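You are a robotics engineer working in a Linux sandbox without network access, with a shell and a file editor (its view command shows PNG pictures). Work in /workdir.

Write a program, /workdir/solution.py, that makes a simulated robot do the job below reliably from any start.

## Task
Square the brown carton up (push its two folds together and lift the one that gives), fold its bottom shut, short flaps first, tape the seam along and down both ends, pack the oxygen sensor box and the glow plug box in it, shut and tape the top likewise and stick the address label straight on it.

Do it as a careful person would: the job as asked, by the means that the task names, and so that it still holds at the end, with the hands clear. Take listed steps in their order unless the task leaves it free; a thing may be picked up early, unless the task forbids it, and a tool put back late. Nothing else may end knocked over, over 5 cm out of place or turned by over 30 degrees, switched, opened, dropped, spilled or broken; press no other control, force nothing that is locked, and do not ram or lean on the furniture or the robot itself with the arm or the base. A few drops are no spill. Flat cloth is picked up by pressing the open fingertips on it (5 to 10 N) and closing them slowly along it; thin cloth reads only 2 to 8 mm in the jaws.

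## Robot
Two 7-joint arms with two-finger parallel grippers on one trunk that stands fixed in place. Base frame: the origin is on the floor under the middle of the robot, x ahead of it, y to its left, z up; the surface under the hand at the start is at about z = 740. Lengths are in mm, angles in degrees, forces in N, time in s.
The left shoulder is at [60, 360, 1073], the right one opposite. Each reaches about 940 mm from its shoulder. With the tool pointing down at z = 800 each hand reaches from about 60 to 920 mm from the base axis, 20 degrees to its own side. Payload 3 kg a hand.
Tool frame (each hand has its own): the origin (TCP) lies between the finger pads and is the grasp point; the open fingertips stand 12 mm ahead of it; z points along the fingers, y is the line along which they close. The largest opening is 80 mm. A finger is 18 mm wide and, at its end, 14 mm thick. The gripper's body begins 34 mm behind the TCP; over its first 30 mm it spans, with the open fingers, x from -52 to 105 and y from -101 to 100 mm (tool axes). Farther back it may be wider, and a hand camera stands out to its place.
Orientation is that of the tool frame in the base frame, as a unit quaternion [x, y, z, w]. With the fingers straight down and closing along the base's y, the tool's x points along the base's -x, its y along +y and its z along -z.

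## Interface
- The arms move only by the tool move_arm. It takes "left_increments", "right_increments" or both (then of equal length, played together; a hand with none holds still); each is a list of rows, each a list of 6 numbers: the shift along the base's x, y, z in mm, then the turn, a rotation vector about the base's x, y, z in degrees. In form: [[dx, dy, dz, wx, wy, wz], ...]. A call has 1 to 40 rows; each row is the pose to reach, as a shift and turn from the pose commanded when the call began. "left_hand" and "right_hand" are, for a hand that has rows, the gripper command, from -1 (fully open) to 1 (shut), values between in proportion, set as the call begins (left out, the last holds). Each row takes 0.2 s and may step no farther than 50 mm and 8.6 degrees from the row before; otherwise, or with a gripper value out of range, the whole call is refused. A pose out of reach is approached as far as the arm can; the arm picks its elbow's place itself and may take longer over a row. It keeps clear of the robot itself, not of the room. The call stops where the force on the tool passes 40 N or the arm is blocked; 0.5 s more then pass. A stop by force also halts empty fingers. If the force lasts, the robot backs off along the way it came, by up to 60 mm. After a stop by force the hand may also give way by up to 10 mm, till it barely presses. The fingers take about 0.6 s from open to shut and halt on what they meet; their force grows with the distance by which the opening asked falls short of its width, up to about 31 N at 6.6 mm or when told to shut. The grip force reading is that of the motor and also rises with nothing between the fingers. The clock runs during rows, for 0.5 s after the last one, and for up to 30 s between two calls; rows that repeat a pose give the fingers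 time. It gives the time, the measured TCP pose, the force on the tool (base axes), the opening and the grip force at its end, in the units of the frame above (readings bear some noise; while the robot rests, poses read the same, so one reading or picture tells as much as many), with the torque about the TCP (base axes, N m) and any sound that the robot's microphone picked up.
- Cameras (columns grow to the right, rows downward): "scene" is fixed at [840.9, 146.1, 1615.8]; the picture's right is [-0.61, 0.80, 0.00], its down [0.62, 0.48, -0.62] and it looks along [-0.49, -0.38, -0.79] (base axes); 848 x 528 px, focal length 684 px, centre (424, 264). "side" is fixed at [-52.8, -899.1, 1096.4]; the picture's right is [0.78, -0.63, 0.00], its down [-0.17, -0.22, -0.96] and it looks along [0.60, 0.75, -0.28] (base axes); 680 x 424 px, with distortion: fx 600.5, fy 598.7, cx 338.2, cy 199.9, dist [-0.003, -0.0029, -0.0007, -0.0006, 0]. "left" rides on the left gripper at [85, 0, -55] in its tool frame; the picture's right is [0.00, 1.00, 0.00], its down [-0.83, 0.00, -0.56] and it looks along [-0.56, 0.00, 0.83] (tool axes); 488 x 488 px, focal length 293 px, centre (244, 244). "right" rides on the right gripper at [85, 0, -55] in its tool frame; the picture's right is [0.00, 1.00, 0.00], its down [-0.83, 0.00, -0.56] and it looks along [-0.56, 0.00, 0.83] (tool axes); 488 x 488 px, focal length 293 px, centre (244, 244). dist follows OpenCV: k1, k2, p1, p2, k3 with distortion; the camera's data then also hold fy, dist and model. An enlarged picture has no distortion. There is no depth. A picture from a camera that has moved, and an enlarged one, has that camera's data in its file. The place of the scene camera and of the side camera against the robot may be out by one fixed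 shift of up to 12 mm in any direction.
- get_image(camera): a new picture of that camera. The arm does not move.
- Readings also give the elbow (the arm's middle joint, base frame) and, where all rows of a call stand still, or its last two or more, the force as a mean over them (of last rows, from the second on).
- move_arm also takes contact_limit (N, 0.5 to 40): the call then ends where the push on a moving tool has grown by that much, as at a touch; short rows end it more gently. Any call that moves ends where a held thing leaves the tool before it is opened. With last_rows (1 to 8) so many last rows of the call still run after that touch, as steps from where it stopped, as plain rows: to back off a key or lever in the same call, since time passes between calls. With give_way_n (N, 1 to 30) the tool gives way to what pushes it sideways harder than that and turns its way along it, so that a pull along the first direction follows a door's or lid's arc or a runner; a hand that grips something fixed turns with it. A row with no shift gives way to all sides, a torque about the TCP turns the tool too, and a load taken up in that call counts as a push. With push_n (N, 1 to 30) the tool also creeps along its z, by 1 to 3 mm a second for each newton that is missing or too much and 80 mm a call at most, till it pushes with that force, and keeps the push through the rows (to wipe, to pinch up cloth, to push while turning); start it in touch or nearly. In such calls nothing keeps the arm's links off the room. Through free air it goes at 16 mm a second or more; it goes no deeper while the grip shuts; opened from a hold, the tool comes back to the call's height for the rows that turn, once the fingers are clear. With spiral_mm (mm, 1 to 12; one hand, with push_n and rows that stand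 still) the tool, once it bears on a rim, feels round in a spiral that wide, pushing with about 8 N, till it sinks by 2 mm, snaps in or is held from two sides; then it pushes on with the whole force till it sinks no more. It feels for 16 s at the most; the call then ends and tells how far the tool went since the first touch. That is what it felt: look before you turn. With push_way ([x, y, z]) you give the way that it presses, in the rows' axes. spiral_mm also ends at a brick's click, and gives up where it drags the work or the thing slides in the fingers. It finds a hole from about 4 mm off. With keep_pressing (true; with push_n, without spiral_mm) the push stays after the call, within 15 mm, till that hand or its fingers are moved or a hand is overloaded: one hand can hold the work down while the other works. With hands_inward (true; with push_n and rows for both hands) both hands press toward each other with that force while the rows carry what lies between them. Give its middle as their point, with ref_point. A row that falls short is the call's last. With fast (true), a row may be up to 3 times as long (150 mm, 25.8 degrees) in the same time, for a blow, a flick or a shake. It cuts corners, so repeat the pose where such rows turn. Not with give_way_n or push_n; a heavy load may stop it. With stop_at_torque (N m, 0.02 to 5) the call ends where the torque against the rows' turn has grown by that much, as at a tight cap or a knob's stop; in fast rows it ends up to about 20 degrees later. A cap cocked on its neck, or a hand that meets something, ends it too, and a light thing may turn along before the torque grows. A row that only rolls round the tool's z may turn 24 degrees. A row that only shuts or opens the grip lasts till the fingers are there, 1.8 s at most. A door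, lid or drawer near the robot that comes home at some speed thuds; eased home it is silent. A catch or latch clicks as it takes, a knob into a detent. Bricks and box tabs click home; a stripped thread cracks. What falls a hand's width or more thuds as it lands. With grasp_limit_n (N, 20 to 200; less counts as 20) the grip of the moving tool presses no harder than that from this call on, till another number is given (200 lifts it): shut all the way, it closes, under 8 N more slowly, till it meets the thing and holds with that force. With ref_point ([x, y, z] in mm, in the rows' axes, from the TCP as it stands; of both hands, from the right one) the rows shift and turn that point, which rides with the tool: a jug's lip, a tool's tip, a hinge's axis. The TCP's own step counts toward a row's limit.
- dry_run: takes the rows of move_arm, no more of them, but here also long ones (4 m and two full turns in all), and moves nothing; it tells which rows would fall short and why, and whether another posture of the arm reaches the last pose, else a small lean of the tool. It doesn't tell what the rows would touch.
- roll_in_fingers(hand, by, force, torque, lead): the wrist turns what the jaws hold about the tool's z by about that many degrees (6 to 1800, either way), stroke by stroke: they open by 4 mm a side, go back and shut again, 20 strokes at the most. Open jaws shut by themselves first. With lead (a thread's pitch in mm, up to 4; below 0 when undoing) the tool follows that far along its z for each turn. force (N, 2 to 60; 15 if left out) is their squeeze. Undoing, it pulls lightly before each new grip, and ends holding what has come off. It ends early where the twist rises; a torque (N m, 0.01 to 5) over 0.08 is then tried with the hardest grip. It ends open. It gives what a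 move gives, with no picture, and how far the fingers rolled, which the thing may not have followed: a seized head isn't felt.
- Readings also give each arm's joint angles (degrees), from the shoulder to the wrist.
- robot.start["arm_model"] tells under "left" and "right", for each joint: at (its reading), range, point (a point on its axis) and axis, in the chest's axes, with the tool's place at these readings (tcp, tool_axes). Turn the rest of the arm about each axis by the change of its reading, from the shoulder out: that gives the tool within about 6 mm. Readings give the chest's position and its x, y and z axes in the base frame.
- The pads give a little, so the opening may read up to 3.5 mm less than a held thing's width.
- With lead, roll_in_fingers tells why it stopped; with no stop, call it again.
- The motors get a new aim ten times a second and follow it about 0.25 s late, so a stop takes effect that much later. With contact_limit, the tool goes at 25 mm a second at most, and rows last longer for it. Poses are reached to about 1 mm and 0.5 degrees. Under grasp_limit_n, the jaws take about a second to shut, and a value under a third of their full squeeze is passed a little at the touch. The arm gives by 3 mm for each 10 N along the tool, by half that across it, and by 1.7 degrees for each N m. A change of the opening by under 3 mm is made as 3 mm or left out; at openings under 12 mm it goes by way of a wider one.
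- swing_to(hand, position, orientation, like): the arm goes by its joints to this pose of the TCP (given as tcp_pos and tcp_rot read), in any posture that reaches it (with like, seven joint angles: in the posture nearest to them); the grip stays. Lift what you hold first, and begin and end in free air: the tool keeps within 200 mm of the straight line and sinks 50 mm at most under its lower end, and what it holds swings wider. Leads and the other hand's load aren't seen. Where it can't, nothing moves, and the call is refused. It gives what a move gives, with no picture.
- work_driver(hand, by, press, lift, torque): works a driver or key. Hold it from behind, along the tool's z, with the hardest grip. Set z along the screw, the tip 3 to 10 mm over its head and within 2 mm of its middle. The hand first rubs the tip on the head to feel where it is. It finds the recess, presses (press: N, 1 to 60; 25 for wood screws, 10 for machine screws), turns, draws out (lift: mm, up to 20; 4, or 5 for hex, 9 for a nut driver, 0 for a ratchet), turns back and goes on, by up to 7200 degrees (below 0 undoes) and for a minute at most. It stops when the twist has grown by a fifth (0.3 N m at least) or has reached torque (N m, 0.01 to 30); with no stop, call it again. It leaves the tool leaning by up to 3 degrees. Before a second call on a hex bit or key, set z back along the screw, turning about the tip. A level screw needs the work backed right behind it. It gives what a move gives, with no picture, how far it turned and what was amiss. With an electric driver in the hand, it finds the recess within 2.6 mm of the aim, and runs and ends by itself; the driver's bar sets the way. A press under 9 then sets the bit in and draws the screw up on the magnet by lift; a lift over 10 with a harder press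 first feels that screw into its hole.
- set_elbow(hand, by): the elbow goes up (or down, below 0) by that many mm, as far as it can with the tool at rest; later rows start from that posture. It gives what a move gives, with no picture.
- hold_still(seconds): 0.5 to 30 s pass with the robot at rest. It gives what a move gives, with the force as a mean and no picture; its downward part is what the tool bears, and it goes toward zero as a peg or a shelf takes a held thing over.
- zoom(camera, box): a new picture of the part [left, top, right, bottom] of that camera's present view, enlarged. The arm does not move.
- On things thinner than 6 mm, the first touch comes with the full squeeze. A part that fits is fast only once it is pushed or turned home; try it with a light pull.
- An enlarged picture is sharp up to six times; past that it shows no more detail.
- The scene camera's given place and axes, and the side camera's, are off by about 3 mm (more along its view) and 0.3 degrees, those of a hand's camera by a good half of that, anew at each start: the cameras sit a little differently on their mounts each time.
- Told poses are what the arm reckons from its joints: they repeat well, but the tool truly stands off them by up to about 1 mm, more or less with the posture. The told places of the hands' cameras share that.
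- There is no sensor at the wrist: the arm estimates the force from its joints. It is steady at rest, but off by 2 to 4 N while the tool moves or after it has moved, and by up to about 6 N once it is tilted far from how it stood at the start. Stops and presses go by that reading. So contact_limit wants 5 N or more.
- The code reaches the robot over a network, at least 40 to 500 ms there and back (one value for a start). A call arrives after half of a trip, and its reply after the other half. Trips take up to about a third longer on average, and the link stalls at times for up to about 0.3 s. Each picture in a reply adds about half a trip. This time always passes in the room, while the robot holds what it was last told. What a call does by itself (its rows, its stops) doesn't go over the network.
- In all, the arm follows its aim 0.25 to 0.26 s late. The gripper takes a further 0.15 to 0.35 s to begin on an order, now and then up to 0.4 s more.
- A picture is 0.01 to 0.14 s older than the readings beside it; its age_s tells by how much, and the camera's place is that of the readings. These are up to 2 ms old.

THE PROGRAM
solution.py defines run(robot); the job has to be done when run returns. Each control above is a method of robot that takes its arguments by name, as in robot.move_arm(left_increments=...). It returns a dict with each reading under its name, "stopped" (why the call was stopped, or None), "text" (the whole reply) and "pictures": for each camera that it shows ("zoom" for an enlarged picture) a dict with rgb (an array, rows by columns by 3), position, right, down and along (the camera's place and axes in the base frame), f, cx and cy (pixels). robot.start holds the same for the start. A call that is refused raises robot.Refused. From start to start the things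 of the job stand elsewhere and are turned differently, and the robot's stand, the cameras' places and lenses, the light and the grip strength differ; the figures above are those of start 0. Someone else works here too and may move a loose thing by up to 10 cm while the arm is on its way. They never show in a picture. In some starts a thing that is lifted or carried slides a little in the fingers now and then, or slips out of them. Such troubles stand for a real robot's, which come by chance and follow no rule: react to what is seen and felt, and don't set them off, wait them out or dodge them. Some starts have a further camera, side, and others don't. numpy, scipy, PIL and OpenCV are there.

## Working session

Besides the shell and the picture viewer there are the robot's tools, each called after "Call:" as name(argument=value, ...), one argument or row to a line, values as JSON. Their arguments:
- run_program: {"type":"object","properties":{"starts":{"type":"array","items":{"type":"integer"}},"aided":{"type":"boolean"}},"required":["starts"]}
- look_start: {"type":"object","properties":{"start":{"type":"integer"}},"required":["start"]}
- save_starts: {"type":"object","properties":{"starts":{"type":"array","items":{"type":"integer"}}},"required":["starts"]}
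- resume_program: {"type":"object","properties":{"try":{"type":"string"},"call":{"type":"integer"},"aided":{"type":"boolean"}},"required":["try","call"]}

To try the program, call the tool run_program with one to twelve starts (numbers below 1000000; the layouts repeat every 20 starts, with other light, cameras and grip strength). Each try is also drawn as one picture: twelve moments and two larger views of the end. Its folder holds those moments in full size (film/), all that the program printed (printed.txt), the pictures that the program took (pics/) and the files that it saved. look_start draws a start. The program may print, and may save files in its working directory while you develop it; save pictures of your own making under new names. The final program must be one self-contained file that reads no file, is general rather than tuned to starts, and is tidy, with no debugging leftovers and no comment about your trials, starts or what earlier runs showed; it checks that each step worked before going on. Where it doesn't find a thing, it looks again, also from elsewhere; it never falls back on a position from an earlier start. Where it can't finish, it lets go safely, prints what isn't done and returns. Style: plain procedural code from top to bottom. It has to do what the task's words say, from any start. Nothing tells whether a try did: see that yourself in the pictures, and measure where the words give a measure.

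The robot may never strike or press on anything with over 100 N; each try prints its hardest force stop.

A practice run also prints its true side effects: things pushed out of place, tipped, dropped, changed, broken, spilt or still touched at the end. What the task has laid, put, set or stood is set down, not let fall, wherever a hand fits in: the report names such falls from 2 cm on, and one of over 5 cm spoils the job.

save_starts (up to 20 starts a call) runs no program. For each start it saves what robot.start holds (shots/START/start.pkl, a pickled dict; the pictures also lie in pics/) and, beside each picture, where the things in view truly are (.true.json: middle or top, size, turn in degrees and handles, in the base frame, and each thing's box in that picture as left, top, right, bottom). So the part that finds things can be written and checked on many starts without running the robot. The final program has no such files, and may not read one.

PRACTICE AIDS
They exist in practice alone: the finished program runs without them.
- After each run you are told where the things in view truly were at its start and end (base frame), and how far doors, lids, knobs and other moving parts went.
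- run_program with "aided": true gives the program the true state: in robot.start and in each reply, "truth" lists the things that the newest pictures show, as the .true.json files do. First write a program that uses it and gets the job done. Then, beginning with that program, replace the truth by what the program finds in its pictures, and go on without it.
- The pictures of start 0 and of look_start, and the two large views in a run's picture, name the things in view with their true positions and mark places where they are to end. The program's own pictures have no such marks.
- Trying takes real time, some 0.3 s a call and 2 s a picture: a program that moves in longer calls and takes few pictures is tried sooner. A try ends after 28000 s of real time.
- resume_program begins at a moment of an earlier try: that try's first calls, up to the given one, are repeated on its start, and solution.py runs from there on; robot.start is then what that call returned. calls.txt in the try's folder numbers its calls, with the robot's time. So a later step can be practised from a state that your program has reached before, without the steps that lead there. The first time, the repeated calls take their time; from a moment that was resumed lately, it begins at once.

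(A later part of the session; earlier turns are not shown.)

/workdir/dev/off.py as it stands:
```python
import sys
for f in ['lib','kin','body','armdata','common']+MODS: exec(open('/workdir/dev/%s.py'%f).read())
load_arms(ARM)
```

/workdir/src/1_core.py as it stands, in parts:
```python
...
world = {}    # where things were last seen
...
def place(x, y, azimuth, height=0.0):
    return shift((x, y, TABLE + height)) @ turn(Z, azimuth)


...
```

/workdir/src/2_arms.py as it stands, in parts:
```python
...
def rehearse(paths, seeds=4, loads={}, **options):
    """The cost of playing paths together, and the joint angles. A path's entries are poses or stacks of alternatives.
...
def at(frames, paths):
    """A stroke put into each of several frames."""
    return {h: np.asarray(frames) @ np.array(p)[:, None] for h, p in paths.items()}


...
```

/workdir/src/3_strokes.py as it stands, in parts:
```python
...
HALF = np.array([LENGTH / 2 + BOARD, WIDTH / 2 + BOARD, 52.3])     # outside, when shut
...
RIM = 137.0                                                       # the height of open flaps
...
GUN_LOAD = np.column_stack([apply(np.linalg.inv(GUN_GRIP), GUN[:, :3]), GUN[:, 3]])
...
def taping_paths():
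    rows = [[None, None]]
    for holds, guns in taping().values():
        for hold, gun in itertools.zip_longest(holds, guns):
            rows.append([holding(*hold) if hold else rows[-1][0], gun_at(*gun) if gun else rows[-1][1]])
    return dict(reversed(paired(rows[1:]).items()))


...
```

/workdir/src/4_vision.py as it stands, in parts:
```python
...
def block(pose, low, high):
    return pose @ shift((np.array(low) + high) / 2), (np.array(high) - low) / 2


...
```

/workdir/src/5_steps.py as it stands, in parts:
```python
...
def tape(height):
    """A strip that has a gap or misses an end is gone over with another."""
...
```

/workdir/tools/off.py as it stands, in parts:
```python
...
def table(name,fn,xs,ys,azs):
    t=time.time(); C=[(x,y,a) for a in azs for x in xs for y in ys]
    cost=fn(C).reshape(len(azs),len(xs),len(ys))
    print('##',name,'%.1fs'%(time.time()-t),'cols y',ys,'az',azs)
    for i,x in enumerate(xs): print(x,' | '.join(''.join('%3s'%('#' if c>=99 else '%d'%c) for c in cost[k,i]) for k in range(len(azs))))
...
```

```bash
cd /workdir
cat > out/o50.py <<'EOF'
import sys; A=sys.argv[1:]; sys.argv=['x']
exec(open('/workdir/tools/off.py').read())
world['blocks']={'trunk': [block(np.eye(4), (-400, -130, 0), (-60, 130, 1700))]}
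_t=taping
def variant(l):
    def taping():
        t=_t()
        t['up']=([],[(122,-47,0),(120,-5,7),(127,9,0),(117,17,0)])
        t['down']=([],[(-132,12,44),(-140,5,58),(-139,-5,l),(-127,-9,l),(-123,-40,l)])
        return t
    return taping
for l in map(int,A):
  taping=variant(l)
  for h in (RIM,HALF[2]):
    table('lean %d h%d'%(l,h),lambda C: rehearse(at([place(*c,h) for c in C],taping_paths()),loads={'right':GUN_LOAD})[0],range(400,681,40),list(range(-400,-49,50)),[0,10,20,30,40,50])
EOF
timeout 570 python3 out/o50.py 80
```

```text
## lean 80 h137 5.8s cols y [-400, -350, -300, -250, -200, -150, -100, -50] az [0, 10, 20, 30, 40, 50]
400   #  #  #  #  #  #  #  # |   #  #  #  #  #  #  #  # |   #  #  #  #  #  #  #  # |   #  # 60  #  #  #  #  # |   #  #  # 52 53  #  #  # |   #  #  #  # 86 53 52 61
440   #  #  #  #  #  #  #  # |   #  #  #  #  #  #  #  # |   #  #  #  #  #  #  #  # |   #  #  # 53  #  #  #  # |   #  #  #  # 52 58 83 58 |   #  #  #  #  #  # 68 36
480   #  #  #  #  #  #  #  # |   #  #  #  #  #  #  #  # |   #  #  #  #  #  #  #  # |   #  #  # 85 60 86  #  # |   #  #  #  #  # 53 23  2 |   #  #  #  #  #  #  # 56
520   #  #  #  #  #  #  #  # |   #  #  #  #  #  #  #  # |   #  #  # 73 65  #  #  # |   #  #  #  # 59 12  7 10 |   #  #  #  #  # 90 29  # |   #  #  #  #  #  #  #  #
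560   #  #  #  #  #  #  #  # |   #  #  #  #  #  #  #  # |   #  #  # 73  9 10  #  # |   #  #  #  # 75 52  #  # |   #  #  #  #  #  #  #  # |   #  #  #  #  #  #  #  #
600   #  #  #  #  #  #  # 62 |   #  #  #  # 27  #  #  # |   #  #  #  #  #  #  #  # |   #  #  #  #  #  #  #  # |   #  #  #  #  #  #  #  # |   #  #  #  #  #  #  #  #
640   #  #  #  #  #  # 54 35 |   #  #  #  #  #  #  #  # |   #  #  #  #  #  #  #  # |   #  #  #  #  #  #  #  # |   #  #  #  #  #  #  #  # |   #  #  #  #  #  #  #  #
680   #  #  #  #  #  #  #  # |   #  #  #  #  #  #  #  # |   #  #  #  #  #  #  #  # |   #  #  #  #  #  #  #  # |   #  #  #  #  #  #  #  # |   #  #  #  #  #  #  #  #
## lean 80 h52 6.9s cols y [-400, -350, -300, -250, -200, -150, -100, -50] az [0, 10, 20, 30, 40, 50]
400   #  #  #  #  #  #  #  # |   #  #  #  #  #  #  #  # |   # 11  #  #  #  #  #  # |   # 29  2 75  #  #  #  # |   #  # 39  1 24  #  #  # |   #  #  # 25  4  2 23 44
440   #  #  #  #  #  #  #  # |   #  #  #  #  #  #  #  # |   #  2 77  #  #  #  #  # |   #  #  1 27  #  #  #  # |   #  #  2  1  1 35 62 41 |   #  # 27 10  8  5  3  1
480   #  #  #  #  #  #  #  # |   #  #  #  #  #  #  #  # |   #  # 34  #  #  #  #  # |   #  #  3  1 40 61 57  # |   #  # 41 17  7  1  2  0 |   #  #  # 85 64 52 42 34
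520   #  #  #  #  #  #  #  # |   #  # 84  #  #  #  #  # |   #  #  3 28 46  #  #  # |   #  #  # 16  1  2  2  3 |   #  #  #  # 73 32 15  4 |   #  #  #  #  #  #  #  #
560   #  #  #  #  #  #  #  # |   #  #  # 28  #  #  #  # |   #  #  #  7  1  3  7  8 |   #  #  #  # 67 14  0 65 |   #  #  #  #  #  #  #  # |   #  #  #  #  #  #  #  #
600   #  #  #  #  #  #  # 21 |   #  #  #  #  5  9 10  8 |   #  #  #  # 27  0 38  # |   #  #  #  #  #  #  #  # |   #  #  #  #  #  #  #  # |   #  #  #  #  #  #  #  #
640   #  #  #  #  # 22 18 18 |   #  #  #  #  #  #  #  # |   #  #  #  #  #  #  #  # |   #  #  #  #  #  #  #  # |   #  #  #  #  #  #  #  # |   #  #  #  #  #  #  #  #
680   #  #  #  #  #  #  #  # |   #  #  #  #  #  #  #  # |   #  #  #  #  #  #  #  # |   #  #  #  #  #  #  #  # |   #  #  #  #  #  #  #  # |   #  #  #  #  #  #  #  #
```

```bash
cd /workdir && wc -l src/*.py dev/harness.py && cat out/o50.py
```

```text
  169 src/1_core.py
  231 src/2_arms.py
  289 src/3_strokes.py
  420 src/4_vision.py
  594 src/5_steps.py
  133 dev/harness.py
 1836 total
import sys; A=sys.argv[1:]; sys.argv=['x']
exec(open('/workdir/tools/off.py').read())
world['blocks']={'trunk': [block(np.eye(4), (-400, -130, 0), (-60, 130, 1700))]}
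_t=taping
def variant(l):
    def taping():
        t=_t()
        t['up']=([],[(122,-47,0),(120,-5,7),(127,9,0),(117,17,0)])
        t['down']=([],[(-132,12,44),(-140,5,58),(-139,-5,l),(-127,-9,l),(-123,-40,l)])
        return t
    return taping
for l in map(int,A):
  taping=variant(l)
  for h in (RIM,HALF[2]):
    table('lean %d h%d'%(l,h),lambda C: rehearse(at([place(*c,h) for c in C],taping_paths()),loads={'right':GUN_LOAD})[0],range(400,681,40),list(range(-400,-49,50)),[0,10,20,30,40,50])
```

```bash
cd /workdir && cat src/1_core.py src/2_arms.py
```

```text
"""Erect, tape, pack, shut and label a carton with two arms.

Poses are 4 x 4 matrices in the base frame (mm). Each two-handed stroke is laid out in the
carton's own frame; a model of the arms then picks the place on the table where it fits.
"""
import itertools

import cv2
import numpy as np
from scipy.optimize import minimize
from scipy.spatial.transform import Rotation

X, Y, Z = np.eye(3)
HANDS = ('left', 'right')
SIDE = {'left': 1, 'right': -1}
TABLE = 740.0
GIVE = 0.28       # mm by which an arm yields to each newton

bot = {}      # the robot, its last reply, the poses commanded and what the hands hold
world = {}    # where things were last seen


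class Trouble(Exception):
    """A step did not go as it should."""


# ------------------------------------------------------------------ geometry
def sin(degrees):
    return np.sin(np.radians(degrees))


def cos(degrees):
    return np.cos(np.radians(degrees))


def unit(v):
    return np.asarray(v, float) / np.linalg.norm(v)


def shift(v):
    T = np.eye(4)
    T[:3, 3] = v
    return T


def turn(axis, degrees):
    T = np.eye(4)
    T[:3, :3] = Rotation.from_rotvec(np.radians(degrees) * np.asarray(axis, float)).as_matrix()
    return T


def place(x, y, azimuth, height=0.0):
    return shift((x, y, TABLE + height)) @ turn(Z, azimuth)


def tool(at, fingers, camera):
    """The tool pose at a point, with the fingers one way and the camera's side toward another."""
    T = shift(at)
    T[:3, 2] = unit(fingers)
    T[:3, 1] = unit(np.cross(fingers, camera))
    T[:3, 0] = np.cross(T[:3, 1], T[:3, 2])
    return T


def raised(T, by):
    return shift(Z * by) @ T


def azimuth(T):
    return np.degrees(np.arctan2(T[..., 1, 0], T[..., 0, 0]))


def apply(T, points):
    return points @ np.swapaxes(T[..., :3, :3], -1, -2) + T[..., None, :3, 3]


def twist(a, b):
    """The turn from pose a to pose b, as a rotation vector in degrees."""
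    return np.degrees(Rotation.from_matrix(b[..., :3, :3] @ np.swapaxes(a[..., :3, :3], -1, -2)).as_rotvec())


def apart(a, b):
    return np.linalg.norm(a[:3, 3] - b[:3, 3]) + 2 * np.linalg.norm(twist(a, b))


def blend(a, b, part):
    T = np.array(a)
    T[..., :3, :3] = Rotation.from_rotvec(np.radians(twist(a, b)) * part).as_matrix() @ a[..., :3, :3]
    T[..., :3, 3] += (b[..., :3, 3] - a[..., :3, 3]) * part
    return T


def filled(path, step, swivel):
    """The path with poses put in between; each of its entries is a stack of poses."""
    rows = [path[0]]
    for a, b in zip(path, path[1:]):
        way = np.linalg.norm(b[..., :3, 3] - a[..., :3, 3], axis=-1).max()
        count = int(np.ceil(max(1, way / step, np.linalg.norm(twist(a, b), axis=-1).max() / swivel)))
        rows += [blend(a, b, k / count) for k in range(1, count + 1)]
    return rows


# ------------------------------------------------------------------ moving
def call(control, **arguments):
    reply = getattr(bot['robot'], control)(**arguments)
    if 'left_tcp_pos' in reply:
        bot['reply'] = reply
    return reply


def reading(hand, name):
    return np.array(bot['reply'][hand + '_' + name], float)


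def measured(hand):
    T = shift(reading(hand, 'tcp_pos'))
    T[:3, :3] = Rotation.from_quat(reading(hand, 'tcp_rot')).as_matrix()
    return T


def move(paths, speed=50.0, swivel=25.0, opening=None, **options):
    """Take the hands through their poses together, at no more than speed mm/s and swivel degrees/s."""
    hands = list(paths)
    keys = np.stack([[bot[h], *np.reshape(paths[h], (-1, 4, 4))] for h in hands], axis=1)
    rows = filled(keys, speed / 5, swivel / 5)[1:]
    size = min(40, int(850 / swivel))
    for first in range(0, len(rows), size):
        part = np.array(rows[first:first + size])
        for i, h in enumerate(hands):
            options[h + '_increments'] = np.hstack([part[:, i, :3, 3] - bot[h][:3, 3], twist(bot[h], part[:, i])]).round(3).tolist()
            if opening is not None:
                options[h + '_hand'] = 1 - opening / 40
        reply = call('move_arm', **options)
        short = 'out of reach' in reply['text']
        for i, h in enumerate(hands):
            bot[h] = measured(h) if reply['stopped'] or short or 'push_n' in options else part[-1, i]
            if 'push_n' in options and not reply['stopped']:
                bot[h][:3, 3] += np.array(options.get('push_way', bot[h][:3, 2])) * options['push_n'] * GIVE
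        if reply['stopped'] and 'as much as was asked' in reply['stopped']:
            return True
        if reply['stopped'] or short:
            raise Trouble(reply['stopped'] or 'a pose was out of reach')
    return False


def stroke(frame, paths, rows=slice(None), **options):
    """Play some of the poses of a stroke that is laid out in a frame."""
    return move({h: frame @ np.array(p)[rows] for h, p in paths.items()}, **options)


def feel_way(frame, paths, rows, limit=12, **options):
    """Play poses where nothing should be in the way."""
    if stroke(frame, paths, rows, contact_limit=limit, **options):
        raise Trouble('a hand met something in its way')


def nudge(hands, way, **options):
    return move({h: shift(way) @ bot[h] for h in hands}, **options)


def jaws(hands, opening, **options):
    move({h: [bot[h]] * 4 for h in hands}, opening=opening, **options)


def close_on(hands, name, thinnest, thickest, force=200):
    jaws(hands, 0, grasp_limit_n=force)
    jaws(hands, 0)
    if not all(thinnest < reading(h, 'opening') < thickest for h in hands):
        raise Trouble('%s is not between the fingers' % name)


# ------------------------------------------------------------------ a model of the arms
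# Balls (x, y, z, radius) that cover a hand in its tool frame; the first four are its fingers.
HAND = np.array([(0, y, z, r) for y, z, r in ((-27, 2, 10), (27, 2, 10), (-33, -20, 12), (33, -20, 12))]
                + [(0, y, -52, 18) for y in range(-84, 85, 24)] + [(0, y, -76, 25) for y in range(-76, 77, 38)]
                + [(-39, 0, -60, 15), (-39, 0, -72, 15), (100, 0, -67, 19), (65, 0, -80, 14), (0, 0, -135, 48),
                   (15, 68, -132, 27), (15, -68, -132, 27), (0, 0, -195, 52), (0, 0, -235, 54)], float)
NO_LOAD = np.zeros((0, 4))
USUAL_JOINTS = np.array([0, 0, 0, 120, 0, 60, -45.0])
REST = np.array([-20, -20, 0, 120, 0, 80, -20.0])


def load_arms(start):
    chest, axes = np.array(start['chest position']), np.array(start['chest axes']).T
    for h in HANDS:
        model = start['arm_model'][h]
        axis = np.array([unit(axes @ a) for a in model['axis']])
        tip = shift(chest + axes @ model['tcp'])
        tip[:3, :3] = Rotation.from_matrix(axes @ np.array(model['tool_axes']).T).as_matrix()
        bot[h, 'arm'] = dict(at=np.array(model['at']), range=np.array(model['range']).T, axis=axis, tip=tip,
                             point=np.array(model['point']) @ axes.T + chest, cross=np.array([np.cross(np.eye(3), a) for a in axis]))


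def forward(hand, joints):
    """Tool poses, joint points and joint axes for rows of joint angles."""
    arm = bot[hand, 'arm']
    angle = (joints - arm['at'])[..., None, None]
    turns = np.eye(3) + sin(angle) * arm['cross'] + (1 - cos(angle)) * (arm['cross'] @ arm['cross'])
    T = np.tile(np.eye(4), (len(joints), 1, 1))
    points, axes = np.zeros((2, len(joints), 7, 3))
    for i in range(7):
        points[:, i], axes[:, i] = T[:, :3, :3] @ arm['point'][i] + T[:, :3, 3], T[:, :3, :3] @ arm['axis'][i]
        T[:, :3, :3] = T[:, :3, :3] @ turns[:, i]
        T[:, :3, 3] = points[:, i] - T[:, :3, :3] @ arm['point'][i]
    return T @ arm['tip'], points, axes


def inverse(hand, joints, goals, rounds):
    """The least joint motion toward the goals, and by how many mm they are still missed."""
    low, high = bot[hand, 'arm']['range']
    for i in range(rounds + 1):
        T, points, axes = forward(hand, joints)
        M = goals[:, :3, :3] @ np.swapaxes(T[:, :3, :3], 1, 2)
        spin = (M - np.swapaxes(M, 1, 2))[:, [2, 0, 1], [1, 2, 0]] / 2
        size = np.linalg.norm(spin, axis=1) + 1e-9
        spin *= (np.arctan2(size, (np.trace(M, axis1=1, axis2=2) - 1) / 2) / size)[:, None]
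        error = np.hstack([(goals[:, :3, 3] - T[:, :3, 3]) / 1000, spin])
        if i == rounds:
            return joints, np.linalg.norm(error * [1000, 1000, 1000, 200, 200, 200], axis=1)
        J = np.concatenate([np.cross(axes, T[:, None, :3, 3] - points) / 1000, axes], axis=2)
        for _ in range(2):
            change = np.degrees(J @ np.linalg.solve(np.swapaxes(J, 1, 2) @ J + 1e-5 * np.eye(6), error[..., None]))[..., 0]
            J = J * ~((joints <= low) & (change < 0) | (joints >= high) & (change > 0))[..., None]
        change *= np.minimum(1, 30 / (np.abs(change).max(axis=1, keepdims=True) + 1e-9))
        joints = np.clip(joints + change, low, high)


def balls(hand, joints, load=NO_LOAD):
    """Balls that cover hand, load and arm (the six last are its fixed stand), for joint angles of any shape."""
    T, P, A = forward(hand, joints.reshape(-1, 7))
    ahead = A[:, 4] * np.sign(np.sum(A[:, 4] * (P[:, 4] - P[:, 3]), axis=1, keepdims=True))
    links = [(P[:, 4] - ahead * d - A[:, 5] * s * SIDE[hand], r) for d, s, r in
             ((0, 0, 58), (0, 70, 58), (65, 90, 34), (120, 82, 32), (175, 50, 48), (230, 0, 60), (310, 0, 60))]
    links += [(P[:, 3] + A[:, 3] * s, 62) for s in (-55, 55)] + [(P[:, 0] + (P[:, 2] - P[:, 0]) * t, 62) for t in (0.85, 0.6)]
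    links += [(P[:, 0] + (P[:, 2] - P[:, 0]) * 0.35, 62)] + [(P[:, 1] + A[:, 1] * s, 62) for s in (-70, 70)]
    links += [(P[:, 0] - Z * d, 75) for d in (0, 100, 200)]
    held = np.vstack([HAND, load])
    middles = np.concatenate([apply(T, held[:, :3]), np.stack([c for c, r in links], axis=1)], axis=1)
    radii = np.r_[held[:, 3], [r for c, r in links]]
    return middles.reshape(*joints.shape[:-1], -1, 3), radii


def gap(a, b):
    """The least distance between two sets of balls."""
    square = (a[0] ** 2).sum(-1)[..., :, None] + (b[0] ** 2).sum(-1)[..., None, :] - 2 * a[0] @ np.swapaxes(b[0], -1, -2)
    return (np.sqrt(np.maximum(square, 0)) - a[1][:, None] - b[1]).min(axis=(-1, -2))


def clearance(middles, radii, ignore=()):
    """The least distance of balls from the things that stand on the table."""
    least = np.full(middles.shape[:-2], 1000.0)
    for name, blocks in world['blocks'].items():
        for T, half in blocks if name not in ignore else ():
            out = np.abs((middles - T[:3, 3]) @ T[:3, :3]) - half
            distance = np.linalg.norm(np.maximum(out, 0), axis=-1) + np.minimum(out.max(axis=-1), 0)
            least = np.minimum(least, (distance - radii).min(axis=-1))
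    return least


def lack(have, want):
    """A cost that is nil where there is as much room as wanted, and 10 where there is none."""
    return 10 * (np.maximum(want - have, 0) / want) ** 2


def other(hand):
    return HANDS[1 - HANDS.index(hand)]


def arm_now(hand):
    return balls(hand, reading(hand, 'joint angles'), bot[hand, 'load'])


def follow(hand, rows, seeds, ignore=('carton',), load=NO_LOAD, beside=None):
    """For each column of rows of tool poses: the cost of the best posture that follows it, and its joint angles."""
    count = rows.shape[1]
    spread = np.random.default_rng(bot['failures']).uniform(-1, 1, (seeds, 7)) * [50, 20, 50, 20, 110, 30, 0]
    spread[:2] = 0
    spread[:, 6] = np.resize([-75, 75], seeds)
    joints = np.tile(USUAL_JOINTS + spread, (count, 1))
    joints[:, 0] += np.repeat(np.degrees(np.arctan2(360 - rows[0, :, 1, 3] * SIDE[hand], rows[0, :, 0, 3])), seeds)
    goals = np.repeat(rows, seeds, axis=1)
    joints, miss = inverse(hand, joints, goals[0], 18)
    track = [joints]
    for goal in goals[1:]:
        joints, missed = inverse(hand, joints, goal, 3)
        miss = np.maximum(miss, missed)
        track.append(joints)
    track = np.array(track)
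    low, high = bot[hand, 'arm']['range']
    cost = 10 * np.maximum(miss - 1, 0) + lack(np.minimum(track - low, high - track).min(axis=(0, 2)), 10)
    cost += np.maximum(np.abs(np.diff(track, axis=0, prepend=track[:1])).max(axis=(0, 2)) - 25, 0) / 2
    cost += np.abs(track[..., [0, 2]]).max(axis=(0, 2)) / 100
    alive = np.flatnonzero(cost < 100)
    if len(alive):
        stand, rooms = arm_now(other(hand)), []
        for i, joints in enumerate(track[:, alive]):
            middles, radii = balls(hand, joints, load)
            moving, height = (middles[:, :-6], radii[:-6]), middles[..., 2] - radii - TABLE
            rooms.append([lack(clearance(*moving, ignore), 15), lack(height[:, 4:len(HAND)].min(axis=1), 15),
                          lack(height[:, -17:-8].min(axis=1), 50), lack(gap(moving, (stand[0][-6:], stand[1][-6:])), 30),
                          lack(gap((middles[:, :-15], radii[:-15]), (middles[:, -6:], radii[-6:])) - 15, 18)])
            if beside is not None:
                rooms[-1].append(lack(gap(moving, (beside[0][i, alive // seeds], beside[1])) + (5 if i else -12), 20))
        cost[alive] += np.max(rooms, axis=0).sum(axis=0)
    best = np.arange(count) * seeds + cost.reshape(count, seeds).argmin(axis=1)
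    return cost[best], track[:, best]


def rehearse(paths, seeds=4, loads={}, **options):
    """The cost of playing paths together, and the joint angles. A path's entries are poses or stacks of alternatives.

    Each arm in turn picks its posture beside that of the other."""
    hands = list(paths)
    keys = np.concatenate([np.reshape(paths[h], (len(paths[h]), -1, 4, 4)) for h in hands], axis=1)
    rows = np.split(np.array(filled(keys, 70, 16)), len(hands), axis=1)
    costs, tracks, beside = {}, {}, None
    for h, own in list(zip(hands, rows)) * len(hands):
        costs[h], tracks[h] = follow(h, own, seeds, load=loads.get(h, NO_LOAD), beside=beside, **options)
        beside = balls(h, tracks[h], loads.get(h, NO_LOAD))
    return sum(costs.values()), tracks


def at(frames, paths):
    """A stroke put into each of several frames."""
    return {h: np.asarray(frames) @ np.array(p)[:, None] for h, p in paths.items()}


def easiest(options, lay_out, **how):
    """The one of several options whose stroke the arms play most easily."""
    strokes = [lay_out(option) for option in options]
    cost = rehearse({h: np.stack([s[h] for s in strokes], axis=1) for h in strokes[0]}, **how)[0]
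    return options[int(cost.argmin())]


# ------------------------------------------------------------------ going from one stroke to the next
def swing(hand, joints, halvings=2):
    """Go to a posture by the joints; a swing that is refused as a whole is tried in halves."""
    T = forward(hand, joints[None])[0][0]
    try:
        reply = call('swing_to', hand=hand, position=T[:3, 3].tolist(), like=joints.tolist(),
                     orientation=Rotation.from_matrix(T[:3, :3]).as_quat().tolist())
    except bot['robot'].Refused:
        if not halvings:
            raise
        swing(hand, (reading(hand, 'joint angles') + joints) / 2, halvings - 1)
        return swing(hand, joints, halvings - 1)
    bot[hand] = measured(hand)
    if reply['stopped']:
        raise Trouble(reply['stopped'])


def room_on_way(legs):
    """The least room that swings by the joints, one after the other, leave to the things and the other arm."""
    now = {h: reading(h, 'joint angles') for h in HANDS}
    least = []
    for hand, joints in legs:
        middles, radii = balls(hand, np.linspace(now[hand], joints, 20), bot[hand, 'load'])
        moving = middles[:, :-6], radii[:-6]
        room = np.minimum(clearance(*moving), gap(moving, balls(other(hand), now[other(hand)], bot[other(hand), 'load'])) + 20)
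        least.append(np.minimum(room, (moving[0][..., 2] - moving[1]).min(axis=1) - TABLE)[1:].min())
        now[hand] = joints
    return min(least)


def travel(goals):
    """Swing the arms to postures, directly where there is room, else by way of their rest."""
    direct = [[(h, goals[h]) for h in order] for order in itertools.permutations(goals)]
    detours = [[(h, REST) for h in first] + legs
               for first in (['left'], ['right'], HANDS, HANDS[::-1]) for legs in direct]
    routes = [legs for legs in direct + detours if all(h in goals or not bot[h, 'busy'] for h, joints in legs)]
    refusal = None
    for attempt in range(4):
        legs = routes.pop(int(np.argmax([min(room_on_way(legs), 35) for legs in routes])))
        try:
            for hand, joints in legs:
                if np.abs(joints - reading(hand, 'joint angles')).max() > 1:
                    swing(hand, joints)
            return
        except bot['robot'].Refused as error:
            refusal = error
            if not routes:
                break
    raise Trouble('no way for the arm: %s' % refusal)


def rest(*hands):
    travel({h: REST for h in hands})


def take_up(frame, paths, **how):
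    """Bring the hands to the start of a stroke, in postures that can play all of it."""
    cost, tracks = rehearse(at([frame], paths), seeds=40, **how)
    if cost[0] > 60:
        raise Trouble('the arms have no room for this')
    goals = {h: track[0, 0] for h, track in tracks.items()}
    for h in HANDS:
        if h not in goals and not bot[h, 'busy'] and gap(balls(other(h), tracks[other(h)]), arm_now(h)).min() < 60:
            goals[h] = REST
    travel(goals)
    stroke(frame, paths, slice(1), speed=100)
```

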